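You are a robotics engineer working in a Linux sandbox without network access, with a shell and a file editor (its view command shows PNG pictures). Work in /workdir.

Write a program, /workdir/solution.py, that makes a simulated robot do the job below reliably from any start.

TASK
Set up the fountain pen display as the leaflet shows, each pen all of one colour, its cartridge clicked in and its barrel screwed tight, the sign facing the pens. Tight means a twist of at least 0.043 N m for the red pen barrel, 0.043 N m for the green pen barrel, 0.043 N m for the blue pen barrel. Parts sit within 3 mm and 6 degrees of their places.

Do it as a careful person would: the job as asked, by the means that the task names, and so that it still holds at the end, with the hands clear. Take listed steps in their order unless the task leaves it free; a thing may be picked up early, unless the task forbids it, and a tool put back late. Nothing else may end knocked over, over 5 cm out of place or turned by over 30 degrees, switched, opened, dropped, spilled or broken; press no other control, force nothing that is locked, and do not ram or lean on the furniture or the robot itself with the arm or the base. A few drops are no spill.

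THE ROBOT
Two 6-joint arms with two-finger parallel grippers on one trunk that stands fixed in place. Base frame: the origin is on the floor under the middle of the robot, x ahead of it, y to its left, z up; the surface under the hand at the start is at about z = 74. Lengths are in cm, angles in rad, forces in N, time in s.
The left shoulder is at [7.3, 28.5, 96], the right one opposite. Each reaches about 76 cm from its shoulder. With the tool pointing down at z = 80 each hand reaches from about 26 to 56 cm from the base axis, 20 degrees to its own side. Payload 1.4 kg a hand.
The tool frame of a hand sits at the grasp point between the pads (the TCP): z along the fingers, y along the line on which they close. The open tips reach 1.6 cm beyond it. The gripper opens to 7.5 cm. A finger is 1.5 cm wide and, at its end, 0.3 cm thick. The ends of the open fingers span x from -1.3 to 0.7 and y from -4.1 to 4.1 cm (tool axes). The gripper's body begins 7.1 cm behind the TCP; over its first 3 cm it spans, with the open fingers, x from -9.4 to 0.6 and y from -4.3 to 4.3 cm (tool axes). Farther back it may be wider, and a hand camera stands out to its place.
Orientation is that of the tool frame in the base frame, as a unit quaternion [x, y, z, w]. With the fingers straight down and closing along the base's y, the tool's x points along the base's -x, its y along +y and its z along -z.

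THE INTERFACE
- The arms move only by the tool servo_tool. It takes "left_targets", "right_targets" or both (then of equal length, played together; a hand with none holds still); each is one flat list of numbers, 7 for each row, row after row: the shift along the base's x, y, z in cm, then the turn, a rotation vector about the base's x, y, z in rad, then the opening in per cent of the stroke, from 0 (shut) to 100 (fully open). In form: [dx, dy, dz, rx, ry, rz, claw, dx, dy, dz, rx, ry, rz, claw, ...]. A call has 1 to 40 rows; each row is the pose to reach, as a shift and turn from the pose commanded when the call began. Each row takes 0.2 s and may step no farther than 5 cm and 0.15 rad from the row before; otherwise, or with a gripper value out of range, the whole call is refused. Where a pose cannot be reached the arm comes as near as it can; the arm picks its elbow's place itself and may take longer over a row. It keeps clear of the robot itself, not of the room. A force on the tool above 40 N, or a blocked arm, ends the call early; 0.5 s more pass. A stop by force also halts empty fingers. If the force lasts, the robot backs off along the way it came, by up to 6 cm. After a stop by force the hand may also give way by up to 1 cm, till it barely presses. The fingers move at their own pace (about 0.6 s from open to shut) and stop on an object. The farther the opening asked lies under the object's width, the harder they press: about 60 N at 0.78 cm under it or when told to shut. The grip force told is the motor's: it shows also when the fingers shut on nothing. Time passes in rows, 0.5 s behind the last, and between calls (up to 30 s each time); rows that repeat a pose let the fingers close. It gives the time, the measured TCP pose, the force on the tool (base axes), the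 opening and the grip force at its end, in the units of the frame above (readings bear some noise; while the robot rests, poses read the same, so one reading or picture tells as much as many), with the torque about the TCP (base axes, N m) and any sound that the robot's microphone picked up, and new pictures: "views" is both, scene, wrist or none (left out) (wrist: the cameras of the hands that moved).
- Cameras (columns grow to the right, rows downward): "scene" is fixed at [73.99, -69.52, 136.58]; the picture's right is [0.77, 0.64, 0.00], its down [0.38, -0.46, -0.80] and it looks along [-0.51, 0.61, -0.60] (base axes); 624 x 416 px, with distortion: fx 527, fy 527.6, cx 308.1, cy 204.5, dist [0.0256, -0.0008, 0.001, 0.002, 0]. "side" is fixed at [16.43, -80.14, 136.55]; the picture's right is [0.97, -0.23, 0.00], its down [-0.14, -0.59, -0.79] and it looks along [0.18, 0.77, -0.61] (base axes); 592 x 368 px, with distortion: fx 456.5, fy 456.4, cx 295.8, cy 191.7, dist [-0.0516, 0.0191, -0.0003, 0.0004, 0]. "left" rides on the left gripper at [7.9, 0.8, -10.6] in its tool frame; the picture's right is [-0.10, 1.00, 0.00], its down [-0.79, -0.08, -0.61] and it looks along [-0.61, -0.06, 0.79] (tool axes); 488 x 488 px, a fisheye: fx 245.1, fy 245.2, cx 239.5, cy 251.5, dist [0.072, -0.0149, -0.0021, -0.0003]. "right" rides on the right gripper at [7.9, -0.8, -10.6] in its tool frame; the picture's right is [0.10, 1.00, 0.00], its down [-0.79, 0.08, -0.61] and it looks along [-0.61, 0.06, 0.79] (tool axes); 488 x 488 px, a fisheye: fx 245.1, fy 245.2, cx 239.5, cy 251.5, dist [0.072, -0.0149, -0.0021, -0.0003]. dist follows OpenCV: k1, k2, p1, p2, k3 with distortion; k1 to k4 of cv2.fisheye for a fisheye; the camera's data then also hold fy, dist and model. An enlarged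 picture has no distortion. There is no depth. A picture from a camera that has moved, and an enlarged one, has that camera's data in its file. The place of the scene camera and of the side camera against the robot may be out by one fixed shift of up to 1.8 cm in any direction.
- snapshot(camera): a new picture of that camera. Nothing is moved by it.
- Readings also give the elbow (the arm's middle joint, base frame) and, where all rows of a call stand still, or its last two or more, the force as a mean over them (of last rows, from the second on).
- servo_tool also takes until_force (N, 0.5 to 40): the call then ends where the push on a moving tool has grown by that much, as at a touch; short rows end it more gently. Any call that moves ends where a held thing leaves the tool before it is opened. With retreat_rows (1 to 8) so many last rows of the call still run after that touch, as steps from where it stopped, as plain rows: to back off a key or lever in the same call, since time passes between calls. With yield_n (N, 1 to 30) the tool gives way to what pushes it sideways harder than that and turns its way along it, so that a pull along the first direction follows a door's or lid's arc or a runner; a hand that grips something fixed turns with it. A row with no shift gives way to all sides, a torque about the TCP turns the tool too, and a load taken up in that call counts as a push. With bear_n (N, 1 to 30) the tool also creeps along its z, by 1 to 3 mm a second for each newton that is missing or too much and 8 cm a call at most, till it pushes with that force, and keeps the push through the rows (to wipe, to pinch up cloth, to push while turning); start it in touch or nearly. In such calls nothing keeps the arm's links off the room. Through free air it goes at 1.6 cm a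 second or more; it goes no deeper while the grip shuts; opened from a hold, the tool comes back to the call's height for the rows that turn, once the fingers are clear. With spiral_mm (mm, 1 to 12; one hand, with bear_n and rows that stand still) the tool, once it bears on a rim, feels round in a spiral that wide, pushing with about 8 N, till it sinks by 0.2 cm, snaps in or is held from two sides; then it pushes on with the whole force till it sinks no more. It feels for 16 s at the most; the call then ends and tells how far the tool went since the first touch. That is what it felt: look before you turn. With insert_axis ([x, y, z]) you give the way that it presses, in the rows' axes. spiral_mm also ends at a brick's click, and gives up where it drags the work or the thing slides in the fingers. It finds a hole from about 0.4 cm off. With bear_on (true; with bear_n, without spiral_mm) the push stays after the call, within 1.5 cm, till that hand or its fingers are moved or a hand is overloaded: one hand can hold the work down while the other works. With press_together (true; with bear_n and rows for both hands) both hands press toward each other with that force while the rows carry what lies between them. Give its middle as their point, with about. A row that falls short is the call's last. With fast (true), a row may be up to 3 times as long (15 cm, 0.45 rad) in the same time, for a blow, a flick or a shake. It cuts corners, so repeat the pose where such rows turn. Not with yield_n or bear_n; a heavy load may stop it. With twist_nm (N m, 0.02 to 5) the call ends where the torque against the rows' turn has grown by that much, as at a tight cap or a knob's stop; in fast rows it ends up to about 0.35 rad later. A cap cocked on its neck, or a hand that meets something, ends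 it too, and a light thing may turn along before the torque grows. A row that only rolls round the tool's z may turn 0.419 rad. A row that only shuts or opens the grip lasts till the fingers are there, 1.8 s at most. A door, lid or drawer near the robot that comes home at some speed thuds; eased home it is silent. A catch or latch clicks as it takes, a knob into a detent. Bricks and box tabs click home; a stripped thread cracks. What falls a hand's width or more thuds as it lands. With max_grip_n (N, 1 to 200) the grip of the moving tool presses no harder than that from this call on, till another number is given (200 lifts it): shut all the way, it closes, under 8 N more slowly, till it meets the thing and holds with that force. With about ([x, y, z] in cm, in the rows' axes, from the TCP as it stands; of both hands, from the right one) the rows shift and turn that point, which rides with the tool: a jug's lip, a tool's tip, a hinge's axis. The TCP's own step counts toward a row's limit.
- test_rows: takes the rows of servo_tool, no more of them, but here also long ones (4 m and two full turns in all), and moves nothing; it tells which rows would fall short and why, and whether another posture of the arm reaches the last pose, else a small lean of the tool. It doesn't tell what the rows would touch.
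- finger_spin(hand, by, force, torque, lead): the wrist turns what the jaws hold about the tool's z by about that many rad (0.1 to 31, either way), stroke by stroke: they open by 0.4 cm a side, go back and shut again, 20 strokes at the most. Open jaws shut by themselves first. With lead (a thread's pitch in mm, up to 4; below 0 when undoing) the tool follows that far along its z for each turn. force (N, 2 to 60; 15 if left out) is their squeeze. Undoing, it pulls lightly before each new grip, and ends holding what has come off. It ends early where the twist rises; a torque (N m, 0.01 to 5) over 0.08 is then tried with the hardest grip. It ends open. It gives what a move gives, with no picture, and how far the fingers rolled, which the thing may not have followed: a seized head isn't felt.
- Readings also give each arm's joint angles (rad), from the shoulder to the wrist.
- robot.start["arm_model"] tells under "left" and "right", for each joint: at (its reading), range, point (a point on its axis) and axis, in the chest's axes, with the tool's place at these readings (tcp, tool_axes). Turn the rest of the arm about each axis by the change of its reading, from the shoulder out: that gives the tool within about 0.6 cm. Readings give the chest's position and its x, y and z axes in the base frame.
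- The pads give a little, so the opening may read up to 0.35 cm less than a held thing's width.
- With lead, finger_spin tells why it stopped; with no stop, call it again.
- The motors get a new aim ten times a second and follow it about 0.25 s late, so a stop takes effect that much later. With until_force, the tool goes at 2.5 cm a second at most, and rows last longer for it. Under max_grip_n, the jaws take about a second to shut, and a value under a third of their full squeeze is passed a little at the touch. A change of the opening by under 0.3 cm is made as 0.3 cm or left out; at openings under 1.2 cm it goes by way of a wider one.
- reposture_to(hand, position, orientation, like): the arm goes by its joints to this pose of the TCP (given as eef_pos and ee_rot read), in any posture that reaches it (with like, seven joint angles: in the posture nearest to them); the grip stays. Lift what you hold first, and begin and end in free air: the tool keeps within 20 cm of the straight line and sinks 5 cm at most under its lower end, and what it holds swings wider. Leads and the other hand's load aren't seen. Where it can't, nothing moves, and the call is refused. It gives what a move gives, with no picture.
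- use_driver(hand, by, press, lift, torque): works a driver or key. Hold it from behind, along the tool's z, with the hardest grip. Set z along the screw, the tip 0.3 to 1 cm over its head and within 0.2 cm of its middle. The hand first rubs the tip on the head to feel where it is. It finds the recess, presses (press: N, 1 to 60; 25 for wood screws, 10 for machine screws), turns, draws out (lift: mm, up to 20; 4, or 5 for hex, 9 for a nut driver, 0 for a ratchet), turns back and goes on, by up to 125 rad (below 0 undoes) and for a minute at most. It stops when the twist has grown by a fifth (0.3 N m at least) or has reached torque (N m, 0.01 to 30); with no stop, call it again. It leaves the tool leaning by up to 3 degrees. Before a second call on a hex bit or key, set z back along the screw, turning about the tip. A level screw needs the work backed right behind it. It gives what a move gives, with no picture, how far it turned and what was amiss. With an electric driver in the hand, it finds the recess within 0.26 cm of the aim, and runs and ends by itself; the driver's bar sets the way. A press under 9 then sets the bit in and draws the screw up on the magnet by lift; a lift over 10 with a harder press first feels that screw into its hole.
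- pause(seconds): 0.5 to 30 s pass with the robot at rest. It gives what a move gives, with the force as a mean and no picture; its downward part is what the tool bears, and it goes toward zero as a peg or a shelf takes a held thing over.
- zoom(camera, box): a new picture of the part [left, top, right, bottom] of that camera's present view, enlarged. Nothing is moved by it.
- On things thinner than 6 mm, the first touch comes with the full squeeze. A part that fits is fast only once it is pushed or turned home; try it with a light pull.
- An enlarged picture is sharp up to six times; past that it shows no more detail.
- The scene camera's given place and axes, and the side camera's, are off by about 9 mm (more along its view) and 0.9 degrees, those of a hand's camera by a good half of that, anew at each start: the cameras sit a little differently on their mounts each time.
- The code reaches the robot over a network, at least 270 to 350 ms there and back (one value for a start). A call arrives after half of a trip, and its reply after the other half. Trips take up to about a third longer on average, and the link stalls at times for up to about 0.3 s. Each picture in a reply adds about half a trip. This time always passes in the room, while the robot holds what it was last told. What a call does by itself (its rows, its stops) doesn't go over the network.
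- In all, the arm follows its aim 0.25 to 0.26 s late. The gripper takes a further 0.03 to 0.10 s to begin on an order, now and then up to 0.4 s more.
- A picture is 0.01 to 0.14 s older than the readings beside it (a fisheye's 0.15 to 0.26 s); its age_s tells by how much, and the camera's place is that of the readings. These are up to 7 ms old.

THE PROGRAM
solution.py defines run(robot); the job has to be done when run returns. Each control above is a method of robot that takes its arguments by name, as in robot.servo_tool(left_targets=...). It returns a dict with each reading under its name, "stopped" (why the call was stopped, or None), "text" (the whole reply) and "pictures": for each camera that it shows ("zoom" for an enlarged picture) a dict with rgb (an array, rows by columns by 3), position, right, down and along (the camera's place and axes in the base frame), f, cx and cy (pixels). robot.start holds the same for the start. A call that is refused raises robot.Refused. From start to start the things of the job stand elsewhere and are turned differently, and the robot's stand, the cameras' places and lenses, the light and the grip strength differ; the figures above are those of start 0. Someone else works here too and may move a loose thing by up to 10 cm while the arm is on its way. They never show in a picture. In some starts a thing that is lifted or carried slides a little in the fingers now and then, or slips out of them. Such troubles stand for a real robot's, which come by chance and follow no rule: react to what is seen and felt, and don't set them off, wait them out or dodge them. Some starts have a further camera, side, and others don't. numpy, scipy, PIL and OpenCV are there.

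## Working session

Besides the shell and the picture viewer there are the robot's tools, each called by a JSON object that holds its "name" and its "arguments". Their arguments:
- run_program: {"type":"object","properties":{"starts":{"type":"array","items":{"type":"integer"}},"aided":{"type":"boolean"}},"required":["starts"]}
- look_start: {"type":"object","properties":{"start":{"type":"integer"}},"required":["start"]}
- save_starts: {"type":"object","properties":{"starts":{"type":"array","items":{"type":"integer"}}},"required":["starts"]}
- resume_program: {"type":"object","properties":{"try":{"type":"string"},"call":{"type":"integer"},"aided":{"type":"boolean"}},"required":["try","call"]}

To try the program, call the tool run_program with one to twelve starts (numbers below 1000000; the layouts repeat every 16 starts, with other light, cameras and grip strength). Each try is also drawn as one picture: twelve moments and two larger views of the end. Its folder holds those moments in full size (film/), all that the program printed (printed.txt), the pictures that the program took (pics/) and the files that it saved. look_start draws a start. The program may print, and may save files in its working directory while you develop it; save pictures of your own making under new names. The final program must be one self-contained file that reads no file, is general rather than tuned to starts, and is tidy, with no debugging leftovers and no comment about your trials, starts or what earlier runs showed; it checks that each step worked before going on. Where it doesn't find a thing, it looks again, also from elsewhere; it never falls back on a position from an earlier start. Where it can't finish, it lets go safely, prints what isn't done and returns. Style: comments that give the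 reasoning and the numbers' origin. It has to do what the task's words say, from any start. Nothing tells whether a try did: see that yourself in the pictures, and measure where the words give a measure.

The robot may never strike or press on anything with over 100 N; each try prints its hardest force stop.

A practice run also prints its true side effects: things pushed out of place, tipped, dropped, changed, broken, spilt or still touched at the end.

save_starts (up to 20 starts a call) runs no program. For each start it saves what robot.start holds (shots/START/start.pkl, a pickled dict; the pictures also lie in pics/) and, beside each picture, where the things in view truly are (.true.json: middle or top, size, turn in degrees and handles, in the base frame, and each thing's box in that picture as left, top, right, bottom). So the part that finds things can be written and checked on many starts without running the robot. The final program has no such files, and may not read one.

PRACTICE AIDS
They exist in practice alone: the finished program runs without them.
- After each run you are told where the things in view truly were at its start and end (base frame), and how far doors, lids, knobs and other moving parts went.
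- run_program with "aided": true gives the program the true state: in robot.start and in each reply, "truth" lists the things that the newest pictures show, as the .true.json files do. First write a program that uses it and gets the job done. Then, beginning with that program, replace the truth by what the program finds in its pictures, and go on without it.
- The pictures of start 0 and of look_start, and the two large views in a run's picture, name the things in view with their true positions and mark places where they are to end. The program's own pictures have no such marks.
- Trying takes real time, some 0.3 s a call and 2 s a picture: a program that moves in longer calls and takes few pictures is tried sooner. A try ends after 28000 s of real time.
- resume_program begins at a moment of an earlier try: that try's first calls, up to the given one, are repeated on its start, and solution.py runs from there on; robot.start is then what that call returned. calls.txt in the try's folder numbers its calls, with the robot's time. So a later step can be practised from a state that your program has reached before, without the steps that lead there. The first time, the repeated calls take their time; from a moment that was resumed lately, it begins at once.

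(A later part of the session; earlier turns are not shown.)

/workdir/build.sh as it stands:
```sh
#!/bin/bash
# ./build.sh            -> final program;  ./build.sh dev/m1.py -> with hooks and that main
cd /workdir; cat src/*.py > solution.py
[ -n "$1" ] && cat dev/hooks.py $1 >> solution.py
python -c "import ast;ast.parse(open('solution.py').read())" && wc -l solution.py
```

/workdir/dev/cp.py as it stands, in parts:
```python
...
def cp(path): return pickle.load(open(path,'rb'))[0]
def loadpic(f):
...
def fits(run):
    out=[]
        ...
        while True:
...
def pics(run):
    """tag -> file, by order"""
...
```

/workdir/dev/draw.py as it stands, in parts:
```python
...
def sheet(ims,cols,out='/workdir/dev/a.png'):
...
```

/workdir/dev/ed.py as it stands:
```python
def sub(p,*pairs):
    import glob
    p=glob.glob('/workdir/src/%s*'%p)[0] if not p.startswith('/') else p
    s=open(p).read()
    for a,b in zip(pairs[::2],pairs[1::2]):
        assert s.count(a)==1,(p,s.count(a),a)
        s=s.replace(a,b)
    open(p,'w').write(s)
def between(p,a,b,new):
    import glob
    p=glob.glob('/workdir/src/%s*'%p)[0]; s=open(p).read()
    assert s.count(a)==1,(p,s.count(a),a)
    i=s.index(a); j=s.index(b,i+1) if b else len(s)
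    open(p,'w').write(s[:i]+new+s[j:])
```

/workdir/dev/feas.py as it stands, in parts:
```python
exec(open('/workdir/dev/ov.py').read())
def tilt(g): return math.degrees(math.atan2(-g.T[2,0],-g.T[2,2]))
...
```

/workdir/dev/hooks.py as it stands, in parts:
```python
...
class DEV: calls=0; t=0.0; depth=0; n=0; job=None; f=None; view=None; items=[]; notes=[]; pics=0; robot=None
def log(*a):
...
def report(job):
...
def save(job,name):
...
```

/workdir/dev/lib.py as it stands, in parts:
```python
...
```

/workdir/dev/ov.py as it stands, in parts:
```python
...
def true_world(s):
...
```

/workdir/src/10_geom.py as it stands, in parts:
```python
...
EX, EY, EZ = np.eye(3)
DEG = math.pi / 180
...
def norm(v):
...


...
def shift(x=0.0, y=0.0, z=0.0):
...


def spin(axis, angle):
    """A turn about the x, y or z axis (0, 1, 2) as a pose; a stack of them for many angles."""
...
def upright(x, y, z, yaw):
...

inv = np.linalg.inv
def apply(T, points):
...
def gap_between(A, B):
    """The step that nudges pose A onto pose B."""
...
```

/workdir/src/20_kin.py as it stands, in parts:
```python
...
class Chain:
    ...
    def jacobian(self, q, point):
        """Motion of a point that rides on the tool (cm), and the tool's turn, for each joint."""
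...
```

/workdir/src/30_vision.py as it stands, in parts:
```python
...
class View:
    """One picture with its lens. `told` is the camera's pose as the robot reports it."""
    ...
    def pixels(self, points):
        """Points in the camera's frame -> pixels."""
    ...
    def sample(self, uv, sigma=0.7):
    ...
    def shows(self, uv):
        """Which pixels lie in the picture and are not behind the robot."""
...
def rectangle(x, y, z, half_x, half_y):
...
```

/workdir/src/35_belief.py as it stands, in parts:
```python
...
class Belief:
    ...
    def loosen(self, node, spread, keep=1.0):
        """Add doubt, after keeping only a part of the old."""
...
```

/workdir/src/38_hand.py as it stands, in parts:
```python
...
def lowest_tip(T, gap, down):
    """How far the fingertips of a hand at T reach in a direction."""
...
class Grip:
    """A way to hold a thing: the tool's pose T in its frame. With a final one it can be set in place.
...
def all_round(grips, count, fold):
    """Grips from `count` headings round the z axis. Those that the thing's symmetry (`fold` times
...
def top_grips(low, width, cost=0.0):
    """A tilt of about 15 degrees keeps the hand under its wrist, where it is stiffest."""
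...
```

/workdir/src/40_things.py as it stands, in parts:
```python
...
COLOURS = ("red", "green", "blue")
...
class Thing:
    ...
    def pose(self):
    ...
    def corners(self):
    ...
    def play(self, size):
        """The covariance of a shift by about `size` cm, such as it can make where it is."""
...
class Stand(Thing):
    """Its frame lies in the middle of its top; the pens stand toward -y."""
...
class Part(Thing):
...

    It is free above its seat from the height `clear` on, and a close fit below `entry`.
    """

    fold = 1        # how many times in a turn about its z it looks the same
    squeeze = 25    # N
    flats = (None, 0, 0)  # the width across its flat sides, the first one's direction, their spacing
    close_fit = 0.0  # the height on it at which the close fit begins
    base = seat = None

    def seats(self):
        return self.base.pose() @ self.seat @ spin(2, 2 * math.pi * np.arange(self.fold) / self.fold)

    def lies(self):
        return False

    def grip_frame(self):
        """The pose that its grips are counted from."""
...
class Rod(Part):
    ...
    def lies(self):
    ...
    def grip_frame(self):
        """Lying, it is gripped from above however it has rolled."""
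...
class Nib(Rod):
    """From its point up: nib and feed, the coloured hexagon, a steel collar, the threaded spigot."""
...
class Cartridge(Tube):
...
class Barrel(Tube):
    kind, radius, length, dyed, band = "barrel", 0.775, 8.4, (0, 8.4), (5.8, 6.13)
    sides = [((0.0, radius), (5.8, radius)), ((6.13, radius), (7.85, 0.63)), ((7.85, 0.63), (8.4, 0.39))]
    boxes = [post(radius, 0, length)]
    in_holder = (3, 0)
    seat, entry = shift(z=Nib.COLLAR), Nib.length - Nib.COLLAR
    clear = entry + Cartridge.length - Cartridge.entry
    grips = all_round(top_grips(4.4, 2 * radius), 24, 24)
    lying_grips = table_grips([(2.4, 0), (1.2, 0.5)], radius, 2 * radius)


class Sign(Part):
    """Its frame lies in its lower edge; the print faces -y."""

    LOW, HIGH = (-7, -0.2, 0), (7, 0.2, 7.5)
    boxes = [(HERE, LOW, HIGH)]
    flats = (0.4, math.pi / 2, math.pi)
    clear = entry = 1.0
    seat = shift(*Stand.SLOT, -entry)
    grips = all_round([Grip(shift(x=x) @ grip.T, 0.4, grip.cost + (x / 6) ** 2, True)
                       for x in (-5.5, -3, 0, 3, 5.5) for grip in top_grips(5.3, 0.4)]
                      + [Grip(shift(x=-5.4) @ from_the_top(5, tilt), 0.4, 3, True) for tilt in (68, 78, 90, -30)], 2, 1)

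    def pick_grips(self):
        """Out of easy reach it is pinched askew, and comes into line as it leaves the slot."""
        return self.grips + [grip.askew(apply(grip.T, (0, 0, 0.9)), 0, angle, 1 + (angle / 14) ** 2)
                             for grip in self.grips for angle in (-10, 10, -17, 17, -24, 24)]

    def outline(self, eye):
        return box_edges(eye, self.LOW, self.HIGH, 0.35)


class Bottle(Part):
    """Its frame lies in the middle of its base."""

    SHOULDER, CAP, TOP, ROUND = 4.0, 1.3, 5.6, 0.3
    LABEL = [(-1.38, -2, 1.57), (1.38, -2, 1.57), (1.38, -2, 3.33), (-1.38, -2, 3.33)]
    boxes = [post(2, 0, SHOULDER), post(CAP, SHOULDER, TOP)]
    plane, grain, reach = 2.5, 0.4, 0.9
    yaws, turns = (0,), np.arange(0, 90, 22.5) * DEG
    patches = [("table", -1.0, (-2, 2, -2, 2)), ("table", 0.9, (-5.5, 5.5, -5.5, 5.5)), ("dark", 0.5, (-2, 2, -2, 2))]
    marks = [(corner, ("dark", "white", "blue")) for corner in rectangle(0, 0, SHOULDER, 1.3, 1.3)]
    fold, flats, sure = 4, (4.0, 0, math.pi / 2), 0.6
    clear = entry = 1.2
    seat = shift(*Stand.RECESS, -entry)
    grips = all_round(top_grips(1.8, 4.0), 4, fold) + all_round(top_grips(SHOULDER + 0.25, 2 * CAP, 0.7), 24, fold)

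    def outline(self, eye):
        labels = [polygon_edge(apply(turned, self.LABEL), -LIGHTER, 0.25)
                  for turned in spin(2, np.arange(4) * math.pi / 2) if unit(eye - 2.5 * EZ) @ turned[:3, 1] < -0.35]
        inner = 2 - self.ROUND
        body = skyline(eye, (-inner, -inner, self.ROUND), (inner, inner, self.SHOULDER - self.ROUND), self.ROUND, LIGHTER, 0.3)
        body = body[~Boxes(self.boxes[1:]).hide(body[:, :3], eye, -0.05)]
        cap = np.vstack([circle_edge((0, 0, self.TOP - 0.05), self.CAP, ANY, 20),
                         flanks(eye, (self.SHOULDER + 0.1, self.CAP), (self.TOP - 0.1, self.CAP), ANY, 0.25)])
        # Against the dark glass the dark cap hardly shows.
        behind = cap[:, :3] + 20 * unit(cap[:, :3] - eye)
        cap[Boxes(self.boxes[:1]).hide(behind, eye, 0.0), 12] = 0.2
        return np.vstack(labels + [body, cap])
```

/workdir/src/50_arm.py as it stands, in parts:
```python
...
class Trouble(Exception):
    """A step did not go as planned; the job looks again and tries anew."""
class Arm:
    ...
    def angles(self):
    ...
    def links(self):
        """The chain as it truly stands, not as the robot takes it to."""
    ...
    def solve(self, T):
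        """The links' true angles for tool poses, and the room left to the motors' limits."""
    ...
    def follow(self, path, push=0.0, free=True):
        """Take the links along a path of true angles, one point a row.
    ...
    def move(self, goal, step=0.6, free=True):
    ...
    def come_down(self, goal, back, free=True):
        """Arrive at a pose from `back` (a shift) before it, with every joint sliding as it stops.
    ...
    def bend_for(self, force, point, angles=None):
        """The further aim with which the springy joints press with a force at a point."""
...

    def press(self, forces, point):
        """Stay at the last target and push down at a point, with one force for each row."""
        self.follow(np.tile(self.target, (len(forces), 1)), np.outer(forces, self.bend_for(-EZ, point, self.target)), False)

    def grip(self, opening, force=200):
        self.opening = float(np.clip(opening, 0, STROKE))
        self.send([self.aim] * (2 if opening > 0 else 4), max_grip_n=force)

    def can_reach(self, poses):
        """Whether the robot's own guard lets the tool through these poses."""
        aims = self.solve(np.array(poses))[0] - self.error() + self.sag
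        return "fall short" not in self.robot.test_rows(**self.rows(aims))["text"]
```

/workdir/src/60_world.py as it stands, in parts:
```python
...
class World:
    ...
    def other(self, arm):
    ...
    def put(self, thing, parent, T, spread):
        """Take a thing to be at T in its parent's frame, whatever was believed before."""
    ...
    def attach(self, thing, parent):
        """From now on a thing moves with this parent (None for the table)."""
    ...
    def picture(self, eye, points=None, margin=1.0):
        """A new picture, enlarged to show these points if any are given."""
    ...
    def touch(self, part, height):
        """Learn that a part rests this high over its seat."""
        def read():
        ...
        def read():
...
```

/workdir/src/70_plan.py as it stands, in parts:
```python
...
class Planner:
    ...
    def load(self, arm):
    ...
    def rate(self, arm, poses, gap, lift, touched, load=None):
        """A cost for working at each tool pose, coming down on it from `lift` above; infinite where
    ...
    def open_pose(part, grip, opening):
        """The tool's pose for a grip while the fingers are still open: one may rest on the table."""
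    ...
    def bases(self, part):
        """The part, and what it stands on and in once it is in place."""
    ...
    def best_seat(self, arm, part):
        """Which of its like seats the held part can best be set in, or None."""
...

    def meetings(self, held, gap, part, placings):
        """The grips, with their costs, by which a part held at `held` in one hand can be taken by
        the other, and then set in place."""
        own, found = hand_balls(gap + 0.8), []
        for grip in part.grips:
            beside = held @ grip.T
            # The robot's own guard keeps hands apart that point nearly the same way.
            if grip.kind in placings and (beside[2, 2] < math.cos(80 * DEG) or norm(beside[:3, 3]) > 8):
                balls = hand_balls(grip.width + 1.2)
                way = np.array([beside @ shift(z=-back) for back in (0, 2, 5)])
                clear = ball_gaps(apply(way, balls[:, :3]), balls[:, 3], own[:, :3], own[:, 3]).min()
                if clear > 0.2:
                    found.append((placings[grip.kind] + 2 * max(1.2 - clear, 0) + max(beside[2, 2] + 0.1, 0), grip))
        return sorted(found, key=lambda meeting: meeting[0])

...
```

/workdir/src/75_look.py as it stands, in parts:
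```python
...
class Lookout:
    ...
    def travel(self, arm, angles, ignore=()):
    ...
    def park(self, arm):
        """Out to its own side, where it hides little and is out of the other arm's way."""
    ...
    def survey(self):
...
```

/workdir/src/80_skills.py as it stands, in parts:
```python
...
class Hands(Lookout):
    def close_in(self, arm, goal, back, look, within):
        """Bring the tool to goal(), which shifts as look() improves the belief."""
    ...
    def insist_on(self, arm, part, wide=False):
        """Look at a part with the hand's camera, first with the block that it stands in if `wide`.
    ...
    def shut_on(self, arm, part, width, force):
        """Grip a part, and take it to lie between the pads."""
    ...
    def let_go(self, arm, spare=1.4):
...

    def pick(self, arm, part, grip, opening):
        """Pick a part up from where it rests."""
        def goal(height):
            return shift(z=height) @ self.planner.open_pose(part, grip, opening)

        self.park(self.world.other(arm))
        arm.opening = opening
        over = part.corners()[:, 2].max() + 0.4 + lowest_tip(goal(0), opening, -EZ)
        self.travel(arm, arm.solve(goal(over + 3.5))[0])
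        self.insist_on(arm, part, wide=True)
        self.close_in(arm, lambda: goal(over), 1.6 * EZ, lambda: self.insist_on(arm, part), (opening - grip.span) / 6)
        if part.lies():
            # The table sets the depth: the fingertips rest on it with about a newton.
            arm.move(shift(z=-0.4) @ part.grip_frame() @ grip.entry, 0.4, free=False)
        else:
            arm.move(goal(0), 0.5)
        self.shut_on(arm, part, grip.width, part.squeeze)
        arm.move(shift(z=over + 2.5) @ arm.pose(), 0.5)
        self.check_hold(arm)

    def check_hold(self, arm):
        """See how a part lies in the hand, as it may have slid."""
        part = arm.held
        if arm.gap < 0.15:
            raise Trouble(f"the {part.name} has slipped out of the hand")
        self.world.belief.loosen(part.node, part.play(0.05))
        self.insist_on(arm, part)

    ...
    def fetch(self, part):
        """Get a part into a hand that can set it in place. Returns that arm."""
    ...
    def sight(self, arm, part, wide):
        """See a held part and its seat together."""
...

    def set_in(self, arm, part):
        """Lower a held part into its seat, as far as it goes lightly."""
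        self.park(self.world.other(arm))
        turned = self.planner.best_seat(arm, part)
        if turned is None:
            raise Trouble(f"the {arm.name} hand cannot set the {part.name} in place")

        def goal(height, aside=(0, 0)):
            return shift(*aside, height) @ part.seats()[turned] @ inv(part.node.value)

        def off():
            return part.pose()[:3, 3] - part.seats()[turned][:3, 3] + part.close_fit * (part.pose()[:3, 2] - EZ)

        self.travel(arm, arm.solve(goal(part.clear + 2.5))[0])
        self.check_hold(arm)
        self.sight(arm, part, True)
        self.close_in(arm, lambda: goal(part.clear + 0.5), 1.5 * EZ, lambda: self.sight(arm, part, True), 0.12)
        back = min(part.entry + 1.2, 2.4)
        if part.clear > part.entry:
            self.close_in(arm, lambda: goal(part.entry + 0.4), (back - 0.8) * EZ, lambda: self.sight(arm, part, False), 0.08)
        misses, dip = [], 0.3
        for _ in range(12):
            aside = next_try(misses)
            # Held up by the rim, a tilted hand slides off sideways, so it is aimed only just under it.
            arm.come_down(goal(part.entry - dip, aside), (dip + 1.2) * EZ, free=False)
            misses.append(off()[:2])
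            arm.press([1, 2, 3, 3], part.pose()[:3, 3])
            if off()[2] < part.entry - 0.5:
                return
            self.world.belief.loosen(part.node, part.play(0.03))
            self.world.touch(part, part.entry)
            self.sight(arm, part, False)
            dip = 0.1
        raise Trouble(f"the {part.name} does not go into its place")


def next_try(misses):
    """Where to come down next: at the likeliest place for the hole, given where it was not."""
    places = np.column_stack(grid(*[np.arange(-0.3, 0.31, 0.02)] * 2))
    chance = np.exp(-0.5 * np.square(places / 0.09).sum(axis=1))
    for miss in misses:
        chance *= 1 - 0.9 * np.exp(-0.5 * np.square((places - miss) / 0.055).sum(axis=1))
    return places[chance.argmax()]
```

{"name": "resume_program", "arguments": {"try": "021_start0", "call": 299, "aided": true}}

```text
start 0: the program ran to its end; ended at 682 s after 112 calls; force stops 0; side effects: none; picture: runs/022_start0/film.png
truly, at the start (base frame, cm): wooden pen stand middle [44.3, -6.9, 76.0], turned 69.0 degrees; red nib unit middle [27.9, 26.2, 74.7], turned 131.0 degrees; green nib unit middle [21.9, -2.6, 74.7], turned -111.0 degrees; blue nib unit middle [50.8, 26.6, 74.7], turned -18.0 degrees; header sign middle [43.5, 25.0, 80.6], turned -101.0 degrees; square ink bottle middle [30.3, -7.1, 76.8], turned -156.0 degrees; red ink cartridge middle [29.9, -40.4, 76.9], turned -88.0 degrees; red pen barrel middle [35.7, -35.0, 80.2], turned -88.0 degrees; green ink cartridge middle [29.6, -30.0, 76.9], turned -88.0 degrees; green pen barrel middle [35.6, -29.8, 80.2], turned -88.0 degrees; blue ink cartridge middle [29.7, -35.2, 76.9], turned -88.0 degrees; blue pen barrel middle [35.9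, -40.2, 80.2], turned -88.0 degrees; barrel holder middle [32.7, -35.1, 75.8], turned -88.0 degrees; nib holder middle [39.9, 25.7, 75.9], turned -101.0 degrees; fountain pen leaflet middle [68.9, -10.6, 87.3], turned -87.0 degrees
truly, at the end (base frame, cm): wooden pen stand middle [44.3, -6.9, 76.0], turned 69.0 degrees; red nib unit middle [42.8, -16.2, 77.8], turned -71.0 degrees; green nib unit middle [21.9, -2.6, 74.7], turned -111.0 degrees; blue nib unit middle [50.8, 26.6, 74.7], turned -18.0 degrees; header sign middle [43.5, 25.0, 80.6], turned -101.0 degrees; square ink bottle middle [30.3, -7.1, 76.8], turned -156.0 degrees; red pen barrel middle [42.8, -16.2, 84.0], turned 4.0 degrees; green ink cartridge middle [29.6, -30.0, 76.9], turned -88.0 degrees; green pen barrel middle [35.6, -29.8, 80.2], turned -88.0 degrees; blue ink cartridge middle [29.7, -35.2, 76.9], turned -88.0 degrees; blue pen barrel middle [35.9, -40.2, 80.2], turned -88.0 degrees; barrel holder middle [32.7, -35.1, 75.8], turned -88.0 degrees; fountain pen leaflet middle [68.9, -10.6, 87.3], turned -87.0 degrees; nib holder middle [39.9, 25.7, 75.9], turned -101.0 degrees
calls 411 pics 46 t 682 cpu 1
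```

```bash
cd /workdir && dev/L 022 | grep -v 'CHECK\|grip (2.7'
```

```text
/workdir/runs/022_start0
 301 519 right grip (0, 6) -> gap 1.55 force 6.4
 303 521 0 55 77.8 -55/2 84.1 -149/2 lag [-12 85 -24 -2 3 5] Mz -0.070 told 0.05 5.9
 305 524 0 25 77.8 -55/2 84.1 -178/2 lag [-1 66 -15 -1 2 8] Mz -0.094 told 0.05 5.9
 307 528 0 -5 77.8 -55/3 84.1 153/3 lag [9 77 -32 6 7 9] Mz -0.112 told 0.01 6.4
 309 531 0 -35 77.8 -55/3 84.1 122/3 lag [2 40 20 4 7 4] Mz -0.057 told 0.04 5.6
 311 535 0 -65 77.8 -55/2 84.1 93/2 lag [21 16 54 2 11 6] Mz -0.066 told 0.0 5.6
 313 537 open 77.8 -53/0 84.0 94/0
 315 545 right grip (0, 6) -> gap 1.55 force 7.8
 317 547 1 55 77.8 -55/2 84.1 80/2 lag [14 117 -57 2 8 5] Mz -0.072 told 0.07 7.8
 319 550 1 25 77.8 -55/2 84.0 50/2 lag [9 80 0 -1 6 2] Mz -0.042 told 0.01 8.1
 321 554 1 -5 77.8 -58/1 84.0 33/1 lag [10 91 -23 6 3 8] Mz -0.100 told 0.06 5.7
 323 558 1 -35 77.8 -61/0 84.0 20/0 lag [7 48 37 0 6 17] Mz -0.165 told 0.09 7.4
 325 561 1 -65 77.8 -60/0 84.0 21/0 lag [9 38 36 -2 11 9] Mz -0.086 told 0.05 8.0
 327 563 open 77.8 -56/0 84.0 25/0
 329 571 right grip (0, 6) -> gap 1.55 force 6.2
 331 573 2 55 77.8 -60/1 84.0 21/1 lag [13 83 -4 0 6 13] Mz -0.147 told 0.1 7.7
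 333 577 2 25 77.8 -60/1 84.0 21/1 lag [2 89 -20 2 1 11] Mz -0.123 told 0.04 7.7
 335 580 2 -5 77.8 -60/1 84.0 21/1 lag [8 31 62 -5 2 7] Mz -0.057 told 0.09 7.6
 337 584 2 -35 77.8 -60/0 84.0 21/0 lag [3 35 47 -4 5 8] Mz -0.073 told 0.09 7.4
 339 588 2 -65 77.8 -60/0 84.0 21/0 lag [11 27 51 -3 10 8] Mz -0.070 told 0.08 7.2
 341 589 open 77.8 -56/0 84.0 25/0
 343 598 right grip (0, 4) -> gap 1.55 force 6.8
 345 599 3 60 77.8 -60/1 84.0 21/1 lag [18 100 -23 -1 7 11] Mz -0.123 told 0.1 7.3
 347 601 3 50 77.8 -59/1 84.0 22/1 lag [7 85 -9 -2 0 15] Mz -0.159 told 0.04 7.0
 349 603 3 40 77.8 -60/1 84.0 21/1 lag [-4 90 -28 1 -1 14] Mz -0.156 told 0.08 5.4
 351 605 open 77.8 -56/0 84.0 25/0
 353 611 right grip (0, 9) -> gap 1.55 force 12.6
 355 612 4 60 77.8 -61/2 84.0 20/2 lag [7 107 -41 -2 6 12] Mz -0.136 told 0.12 12.6
 357 614 4 50 77.8 -63/1 84.0 12/1 lag [11 78 7 -3 5 12] Mz -0.129 told 0.09 11.9
 359 617 4 40 77.8 -61/1 84.0 14/1 lag [-1 71 16 -2 -2 9] Mz -0.092 told 0.11 11.8
 361 618 open 77.8 -56/0 84.0 19/0
 363 624 right grip (0, 13) -> gap 1.49 force 15.3
 365 625 5 60 77.8 -62/2 84.0 13/2 lag [11 107 -40 -5 5 18] Mz -0.206 told 0.08 15.8
 367 627 5 50 77.8 -66/1 84.0 9/1 lag [0 82 -3 -2 0 21] Mz -0.225 told 0.11 15.4
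 369 630 5 40 77.8 -65/0 84.0 10/0 lag [1 75 9 -2 1 14] Mz -0.152 told 0.11 16.7
 371 631 open 77.8 -50/0 84.0 25/0
 373 636 right grip (0, 18) -> gap 1.52 force 16.5
 375 638 6 60 77.8 -60/2 84.0 15/2 lag [12 110 -44 0 9 9] Mz -0.109 told 0.1 16.4
 377 640 6 50 77.8 -66/1 84.0 9/1 lag [13 75 10 -4 8 20] Mz -0.222 told 0.15 17.3
 379 642 6 40 77.8 -66/0 84.0 9/1 lag [15 48 47 -6 5 19] Mz -0.193 told 0.15 17.3
 381 644 open 77.8 -53/0 84.0 22/0
 383 649 right grip (0, 25) -> gap 1.49 force 20.9
 385 650 7 60 77.8 -61/2 84.0 14/3 lag [-1 120 -55 -3 6 15] Mz -0.179 told 0.13 20.2
 387 652 7 50 77.8 -68/1 84.0 7/1 lag [-8 76 13 -4 3 22] Mz -0.239 told 0.14 20.4
 389 655 7 40 77.8 -71/0 84.0 3/0 lag [-8 77 11 -1 1 22] Mz -0.233 told 0.19 24.9
 391 656 open 77.8 -50/0 84.0 26/0
 393 661 right grip (0, 35) -> gap 1.49 force 36.1
 395 663 8 60 77.8 -60/2 84.0 15/3 lag [22 125 -74 -1 9 16] Mz -0.174 told 0.06 35.0
 397 665 8 50 77.8 -69/2 84.0 6/2 lag [11 105 -39 -3 10 23] Mz -0.261 told 0.18 35.7
 399 667 8 40 77.8 -79/1 84.0 -4/1 lag [17 84 -4 -2 10 20] Mz -0.220 told 0.16 35.4
 401 669 open 77.8 -75/0 84.0 0/0
 403 674 right grip (0, 50) -> gap 1.49 force 42.1
 405 675 9 60 77.8 -60/2 84.0 16/2 lag [15 111 -67 1 8 9] Mz -0.102 told 0.1 42.1
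 407 678 9 50 77.8 -68/2 84.0 7/2 lag [4 100 -51 -1 9 27] Mz -0.291 told 0.16 43.1
 409 680 9 40 77.8 -78/1 84.0 -3/2 lag [29 72 10 -4 15 23] Mz -0.252 told 0.16 42.6
 411 682 open 77.8 -73/0 84.0 2/0
```

```bash
cd /workdir && cat > /tmp/b.py <<'E'
exec(open('/workdir/dev/cp.py').read())
run='runs/017_start0'; P=pics(run); F=[f for f in fits(run) if f[1]=='stand' and f[0] and f[0][5:] in('left','right')]
c=[]
for tag,n,T,ag,cam,par in F:
    v=View(loadpic(P[tag]))
    pts=apply(T,[(-10.4,3.6,0),(3.6,3.6,0),(8.85,-1.2,0)]); ok=v.shows(v.pixels(pts))
    c.append((v.f[0]/norm(pts[1])*(ok.all()),tag,T,v))
c.sort(key=lambda x:-x[0]); ims=[]
for r,tag,T,v in c[:4]:
    print(tag,r,inv(T)[:3,3])
    x,y=np.meshgrid(np.arange(-12.6,12.6,1/45),np.arange(5,-3.8,-1/45))
    im=(255*(v.sample(v.pixels(apply(T,np.stack([x,y,0*x],-1))),0.3)/255)**0.55).astype(np.uint8); ims.append(im)
sheet(ims[:2],1)
import json
for s in range(16):
    t={}
    for f in glob.glob(f'shots/{s}/pics/*.true.json'):
        for k in json.load(open(f))['things']: t[k['name']]=k
    print(s,t['header sign']['yaw']-t['nib holder']['yaw'],t['header sign']['tilt'],end=' | ')
E
python /tmp/b.py
```

```text
0023_left 15.905968319257774 [17.87  0.36 17.09]
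0114_right 15.202719625735607 [-16.65   4.94  15.71]
0014_left 14.99129176462844 [ 9.84 14.74 26.11]
0027_right 14.953887874052283 [-14.21  11.39  26.59]
0 0.0 3 | 1 0.0 3 | 2 0.0 3 | 3 0.0 3 | 4 0.0 3 | 5 0.0 3 | 6 0.0 3 | 7 0.0 3 | 8 0.0 3 | 9 0.0 3 | 10 0.0 3 | 11 0.0 3 | 12 0.0 3 | 13 0.0 3 | 14 0.0 3 | 15 0.0 3 | 
```

View /workdir/dev/a.png

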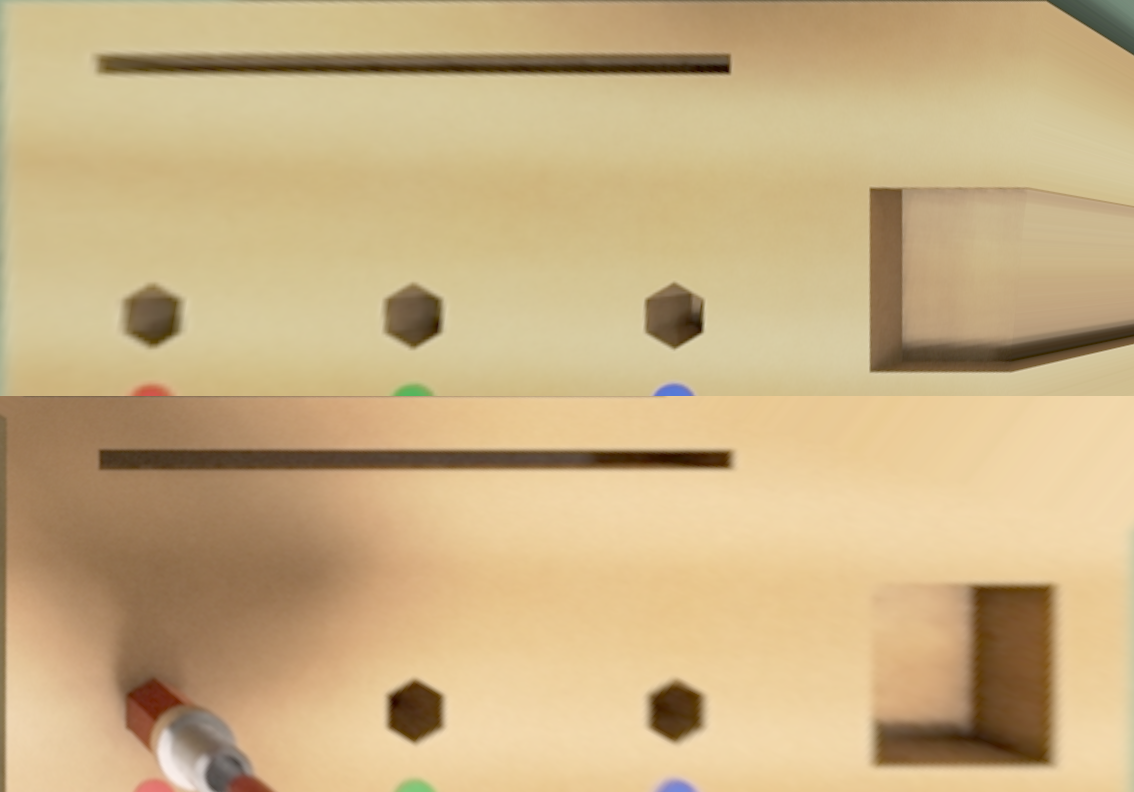

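```bash
cd /workdir && cat > /tmp/e.py <<'E'
exec(open('/workdir/dev/ed.py').read())
sub('40','''    clear = entry = 1.2
    seat = shift(*Stand.RECESS, -entry)''','''    clear = entry = 1.15
    seat = shift(*Stand.RECESS, -entry)
    leans, inset = np.array([6, 6, 0]) * DEG, np.array([0.35, 0.35])''',
'''    seat = shift(*Stand.SLOT, -entry)
''','''    seat = shift(*Stand.SLOT, -entry)
    squeeze, leans, inset = 50, np.array([8, 3, 0.8]) * DEG, np.array([0.4, 0.22])
''',
'''    base = seat = None
''','''    leans = inset = None  # for a part that goes in corner first: how it leans, how far in the corner lands
    base = seat = None
''',
'''    seat, entry = shift(z=Nib.COLLAR), Nib.length - Nib.COLLAR
    clear = entry + Cartridge.length - Cartridge.entry
    grips = all_round(top_grips(4.4, 2 * radius), 24, 24)''','''    THREAD = 0.3  # it comes to rest this far over the collar, and is drawn down in three turns
    seat, entry = shift(z=Nib.COLLAR + THREAD), Nib.length - Nib.COLLAR - THREAD
    clear = entry + Cartridge.length - Cartridge.entry
    turning_grips = top_grips(4.4, 2 * radius)
    grips = all_round(turning_grips, 24, 24)''')
sub('50','''    def press(self, forces, point):
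        """Stay at the last target and push down at a point, with one force for each row."""
        self.follow(np.tile(self.target, (len(forces), 1)), np.outer(forces, self.bend_for(-EZ, point, self.target)), False)
''','''    def press(self, forces, point):
        """Stay where the hand is and push down at a point, with one force for each row."""
        self.follow(np.tile(self.angles(), (len(forces), 1)), np.outer(forces, self.bend_for(-EZ, point)), False)

    def push_along(self, poses, forces, point):
        """Go through tool poses, one a row, pressing at a point with a force for each."""
        path, room = self.solve(poses)
        if room.min() < -0.05:
            raise Trouble(f"the {self.name} arm cannot reach along its way")
        forces = np.broadcast_to(forces, (len(path), 3))
        self.follow(path, [self.bend_for(force, point, angles) for force, angles in zip(forces, path)], False)

    def twist(self, point):
        """The clockwise torque about the vertical through a point, from how far the motors lag."""
        J = self.links().jacobian(self.angles(), point)
        J[:3] /= 100
        lag = self.aim - self.q - self.sag - self.heading * self.FRICTION
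        return -np.linalg.solve(J.T, lag * self.STIFFNESS)[5]

    def heard(self):
        return "heard:" in self.reply["text"] and any(word in self.reply["text"] for word in ("snap", "click"))
''')
sub('70','''    def meetings(''','''    def arc(self, barrel, axis):
        """The widest arc through which a hand can turn a barrel about an upright axis, or None:
        (arm, grip, heading to start from, heading to end at)."""
        arcs = []
        for arm, grip in itertools.product(self.world.arms, barrel.turning_grips):
            away = apply(inv(axis), arm.chain.base[:3, 3])
            headings = math.atan2(-away[1], -away[0]) + np.arange(-150, 151, 5) * DEG
            costs = self.rate(arm, axis @ spin(2, headings) @ grip.T, grip.width + 1.4, 5, self.bases(barrel))
            for first, count in itertools.product(range(len(costs)), range(4, 31)):
                some = costs[first:first + count + 1]
                if len(some) > count:
                    arcs.append((30 / count + some.max() + 0.5 * grip.cost, arm, grip, headings[first + count], headings[first]))
        cost, *best = min(arcs, key=lambda arc: arc[0])
        return best if np.isfinite(cost) else None

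    def meetings(''')
between('80','''    def pick(self''','''    def check_hold''','''    def reach_for(self, arm, part, grip, opening):
        """Bring the open fingers down round a part. Returns how far up they are free of it again."""
        def goal(height):
            return shift(z=height) @ self.planner.open_pose(part, grip, opening)

        self.park(self.world.other(arm))
        arm.opening = opening
        over = part.corners()[:, 2].max() + 0.4 + lowest_tip(goal(0), opening, -EZ)
        self.travel(arm, arm.solve(goal(over + 3.5))[0])
        self.insist_on(arm, part, wide=True)
        self.close_in(arm, lambda: goal(over), 1.6 * EZ, lambda: self.insist_on(arm, part), (opening - grip.span) / 6)
        if part.lies():
            # The table sets the depth: the fingertips rest on it with about a newton.
            arm.move(shift(z=-0.4) @ part.grip_frame() @ grip.entry, 0.4, free=False)
        else:
            arm.move(goal(0), 0.5)
        return over

    def pick(self, arm, part, grip, opening):
        """Pick a part up from where it rests."""
        over = self.reach_for(arm, part, grip, opening)
        self.shut_on(arm, part, grip.width, part.squeeze)
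        arm.move(shift(z=over + 2.5) @ arm.pose(), 0.5)
        self.check_hold(arm)

    def rise(self, arm, part):
        """Take the open fingers up off a part."""
        arm.move(shift(z=part.corners()[:, 2].max() + 1.5 + lowest_tip(arm.pose(), arm.gap, -EZ)) @ arm.pose(), 0.5)

''')
between('80','''    def set_in(''','''def next_try''','''    def set_in(self, arm, part):
        """Lower a held part into its seat, as far as it goes lightly."""
        self.park(self.world.other(arm))
        turned = self.planner.best_seat(arm, part)
        if turned is None:
            raise Trouble(f"the {arm.name} hand cannot set the {part.name} in place")

        def seat():
            return part.seats()[turned]

        self.travel(arm, arm.solve(shift(z=part.clear + 2.5) @ seat() @ inv(part.node.value))[0])
        self.check_hold(arm)
        self.sight(arm, part, True)
        if not (self.peck_in if part.leans is None else self.slide_in)(arm, part, seat):
            raise Trouble(f"the {part.name} does not go into its place")

    def peck_in(self, arm, part, seat):
        """A rod's chamfer catches from about a millimetre off. It is tried there, then round about."""
        def goal(height, aside=(0, 0)):
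            return shift(*aside, height) @ seat() @ inv(part.node.value)

        def off():
            return part.pose()[:3, 3] - seat()[:3, 3] + part.close_fit * (part.pose()[:3, 2] - EZ)

        self.close_in(arm, lambda: goal(part.clear + 0.5), 1.5 * EZ, lambda: self.sight(arm, part, True), 0.12)
        if part.clear > part.entry:
            self.close_in(arm, lambda: goal(part.entry + 0.4), 1.3 * EZ, lambda: self.sight(arm, part, False), 0.08)
        misses, dip = [], 0.3
        for _ in range(12):
            # Held up by the rim, a tilted hand slides off sideways, so it is aimed only just under it.
            arm.come_down(goal(part.entry - dip, next_try(misses)), (dip + 1.2) * EZ, free=False)
            misses.append(off()[:2])
            arm.press([1, 2, 3, 3], part.pose()[:3, 3])
            if off()[2] < part.entry - 0.38:
                return True
            self.world.belief.loosen(part.node, part.play(0.03))
            self.world.touch(part, part.entry)
            self.sight(arm, part, False)
            dip = 0.1
        return False

    def slide_in(self, arm, part, seat):
        """A square part has half a millimetre of play and no chamfer. So it leans, dips one corner
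        well inside the hole, slides that against the two walls, and is stood up along them."""
        def goal(way, height, inset, leans):
            corner = np.r_[way * part.boxes[0][2][:2], 0]
            lean = spin(2, way[0] * way[1] * leans[2]) @ spin(0, -way[1] * leans[0]) @ spin(1, way[0] * leans[1])
            return seat() @ shift(*corner + np.r_[-way * inset, height]) @ lean @ shift(*-corner) @ inv(part.node.value)

        def cost(way):
            T = goal(way, part.entry - 0.5, part.inset, part.leans)
            return self.planner.rate(arm, T[None], arm.gap, 2, self.planner.bases(part), self.planner.load(arm))[0]

        ways = sorted(map(np.array, itertools.product((-1, 1), repeat=2)), key=cost)
        for way in ([way for way in ways if cost(way) <= cost(ways[0]) + 1.5] * 4)[:4]:
            def hover():
                return goal(way, part.entry + 0.5, part.inset, part.leans)

            self.close_in(arm, hover, 1.5 * EZ, lambda: self.sight(arm, part, True), 0.12)
            arm.come_down(goal(way, part.entry - 0.25, part.inset, part.leans), 1.4 * EZ, free=False)
            # Each stage: rows, depth, what is left of the inset (x, y) and of the leans, force (x, y, down).
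            stages = np.array([(0, 0.25, 1, 1, 1, 1, 1, 0, 0, 0), (3, 0.3, 1, 1, 1, 1, 1, 0, 0, 1.5),
                               (7, 0.5, 1, 0, 1, 1, 0, 0, 2.5, 1.5), (6, 0.6, 0, 0, 0.6, 1, 0, 3, 2, 1.5),
                               (7, part.entry, 0, 0, 0.2, 0, 0, 2, 1, 3), (5, part.entry, 0, 0, 0, 0, 0, 0, 0, 4)])
            rows = np.cumsum(stages[:, 0])
            steps = np.column_stack([np.interp(np.arange(1, rows[-1] + 1), rows, column) for column in stages.T[1:]])
            arm.push_along(np.array([goal(way, part.entry - s[0], s[1:3] * part.inset, s[3:6] * part.leans) for s in steps]),
                           steps[:, 6:] * np.r_[way, -1] @ seat()[:3, :3].T, seat()[:3, 3])
            arm.press([3, 1, 0], seat()[:3, 3])
            self.world.belief.loosen(part.node, part.play(0.15))
            self.sight(arm, part, True)
            if apply(inv(seat()) @ part.pose(), rectangle(0, 0, 0, *part.boxes[0][2][:2]))[:, 2].max() < 0.5:
                return True
            arm.move(shift(z=part.entry + 1) @ arm.pose(), 0.4)
            self.check_hold(arm)
        return False

    def push_home(self, arm, part):
        """Press a part down in its seat: a cartridge ever harder till it snaps in (at 5 to 25 N)."""
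        point, home, force = part.pose()[:3, 3], True, 5
        if isinstance(part, Cartridge):
            for force in np.arange(5, 31, 2.5):
                arm.press([force - 1, force], point)
                home = arm.heard()
                if home:
                    break
        else:
            arm.press([3, 4, force, force], point)
        arm.press(np.r_[np.arange(force, 0, -3.0), 0, 0], point)
        return home

    def screw(self, barrel):
        """Screw a barrel tight in strokes about its axis, as few places let a hand stand upright."""
        nib = barrel.base

        def axis():
            return nib.seats()[0] @ barrel.seat @ shift(z=-barrel.THREAD / 2)

        def sweep(a, b, step):
            part = np.linspace(0, 1, 4 + int(abs(b - a) / (step * DEG)))[1:]
            return axis() @ spin(2, a + (b - a) * (0.5 * part + 0.25 * (1 - np.cos(math.pi * part)))) @ grip.T

        def stroke(push):
            arm.push_along(sweep(first, last, 5), -push * EZ, axis()[:3, 3])
            self.world.picture(arm)  # a picture comes with exact readings of the joints
            return arm.twist(axis()[:3, 3])

        arc = self.planner.arc(barrel, axis())
        if arc is None:
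            raise Trouble(f"no hand can turn the {barrel.name}")
        arm, grip, first, last = arc
        self.world.put(barrel, nib, inv(nib.pose()) @ axis(), barrel.play(0.1))
        self.reach_for(arm, barrel, Grip(spin(2, first) @ grip.T, grip.width, 0, True), grip.width + 1.4)
        # The pads slip on the barrel at about 0.1 N m under 15 N: over twice what is asked for, and
        # half of what wrenches the nib round in its socket.
        idle, squeeze, felt, turned = stroke(0), 15, 0, 0.0
        while turned < 6 * 2 * math.pi:
            arm.follow(arm.solve(sweep(last, first, 6))[0])
            arm.grip(0, squeeze)
            if abs(arm.gap - grip.width) > 0.3:
                raise Trouble(f"the {barrel.name} is not between the fingers")
            twist = stroke(2) - idle
            log('twist %.3f idle %.3f turned %.0f told %s' % (twist, idle, turned / DEG, arm.reply[arm.name + '_torque'][2]))
            turned += first - last
            felt = felt + 1 if twist > 0.065 else 0
            if felt == 2:
                # Turning back takes the strain off and leaves the nib in the middle of its play.
                arm.push_along(sweep(last, last + 12 * DEG, 3), np.zeros(3), axis()[:3, 3])
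            arm.grip(grip.width + 1.4)
            if felt == 2:
                break
            if turned > 3.3 * 2 * math.pi and not felt:
                squeeze = min(squeeze + 2, 25)
        self.rise(arm, barrel)
        if felt < 2:
            raise Trouble(f"the {barrel.name} does not get tight")
        return arm


''')
E
python /tmp/e.py; cat > src/85_job.py <<'E'


# ----------------------------------------------------------------------------------------------
# The job, in the leaflet's order: nib units, cartridges, barrels, then the sign and the ink.
# ----------------------------------------------------------------------------------------------


class Job(Hands):
    def __init__(self, robot):
        super().__init__(robot)
        self.done = []

    def inspect(self, arm, part):
        """See that a part sits in its place."""
        self.world.belief.loosen(part.node, part.play(0.12))
        self.sight(arm, part, True)
        off = min((gap_between(seat, part.pose()) for seat in part.seats()), key=norm)
        log('OFF', part.name, off[:3], off[3:] / DEG)

    def install(self, part):
        world = self.world
        arm = self.fetch(part)
        self.set_in(arm, part)
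        home = self.push_home(arm, part)
        world.attach(part, part.base)
        self.let_go(arm)
        self.rise(arm, part)
        self.inspect(arm, part)
        if not home:
            raise Trouble(f"the {part.name} does not click in")
        if isinstance(part, Barrel):
            self.inspect(self.screw(part), part)

    def parts(self):
        """The far pens come first, so that no hand has to reach over a finished one."""
        world = self.world
        colours = sorted(COLOURS, key=lambda colour: -min(
            norm(world.nibs[colour].seats()[0][:3, 3] - arm.chain.base[:3, 3]) for arm in world.arms))
        return [parts[colour] for parts in (world.nibs, world.cartridges, world.barrels)
                for colour in colours] + [world.sign, world.bottle]
E
cat > dev/m1.py <<'E'
def main(robot):
    job=DEV.job=Job(robot); job.survey(); report(job); save(job,'0')
    for k,part in enumerate(job.parts()):
        job.install(part); save(job,'%d'%(k+1))
    for a in job.world.arms: job.park(a)
E
cat > /tmp/b.py <<'E'
exec(open('/workdir/dev/ov.py').read())
for s in range(16):
    w=true_world(s); P=Planner(w); out=[]; t0=time.time()
    for part in [*w.nibs.values(),*w.cartridges.values()]: w.put(part,part.base,part.seat,1e-6*np.eye(6))
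    for c in sorted(COLOURS,key=lambda c:-min(norm(w.nibs[c].pose()[:3,3]-a.chain.base[:3,3]) for a in w.arms)):
        b=w.barrels[c]; w.put(b,b.base,b.seat,1e-6*np.eye(6)); a=P.arc(b,b.pose())
        out.append('%s %s'%(c[0],'NONE' if a is None else '%s t%.0f %.0f'%(a[0].name[0],math.degrees(math.atan2(-a[1].T[2,0],-a[1].T[2,2])),(a[2]-a[3])/DEG)))
    print(s,' | '.join(out),'%.0fs'%(time.time()-t0))
E
python /tmp/b.py; ./build.sh dev/m1.py
```

```text
0 b r t20 150 | g r t20 150 | r r t20 150 0s
1 r l t45 90 | g l t38 110 | b r t30 140 0s
2 r l t59 100 | g l t52 100 | b l t45 100 0s
3 g r t20 150 | r l t20 150 | b r t20 150 0s
4 b l t45 100 | g r t38 90 | r r t38 100 0s
5 g l t30 120 | b r t30 130 | r l t30 140 0s
6 b r t45 100 | g r t38 90 | r r t38 105 0s
7 r l t59 90 | g l t52 100 | b l t38 110 0s
8 g l t45 120 | b r t45 120 | r l t38 120 0s
9 b r t10 150 | g r t20 150 | r l t20 150 0s
10 r l t38 120 | g l t30 130 | b l t20 150 0s
11 r l t20 150 | g r t20 150 | b r t20 150 0s
12 r l t20 150 | g r t20 150 | b r t20 150 0s
13 b r t52 90 | g r t45 90 | r r t45 90 0s
14 b r t10 150 | g r t20 150 | r r t20 150 0s
15 r r t38 140 | g r t20 150 | b r t20 150 0s
2423 solution.py
```

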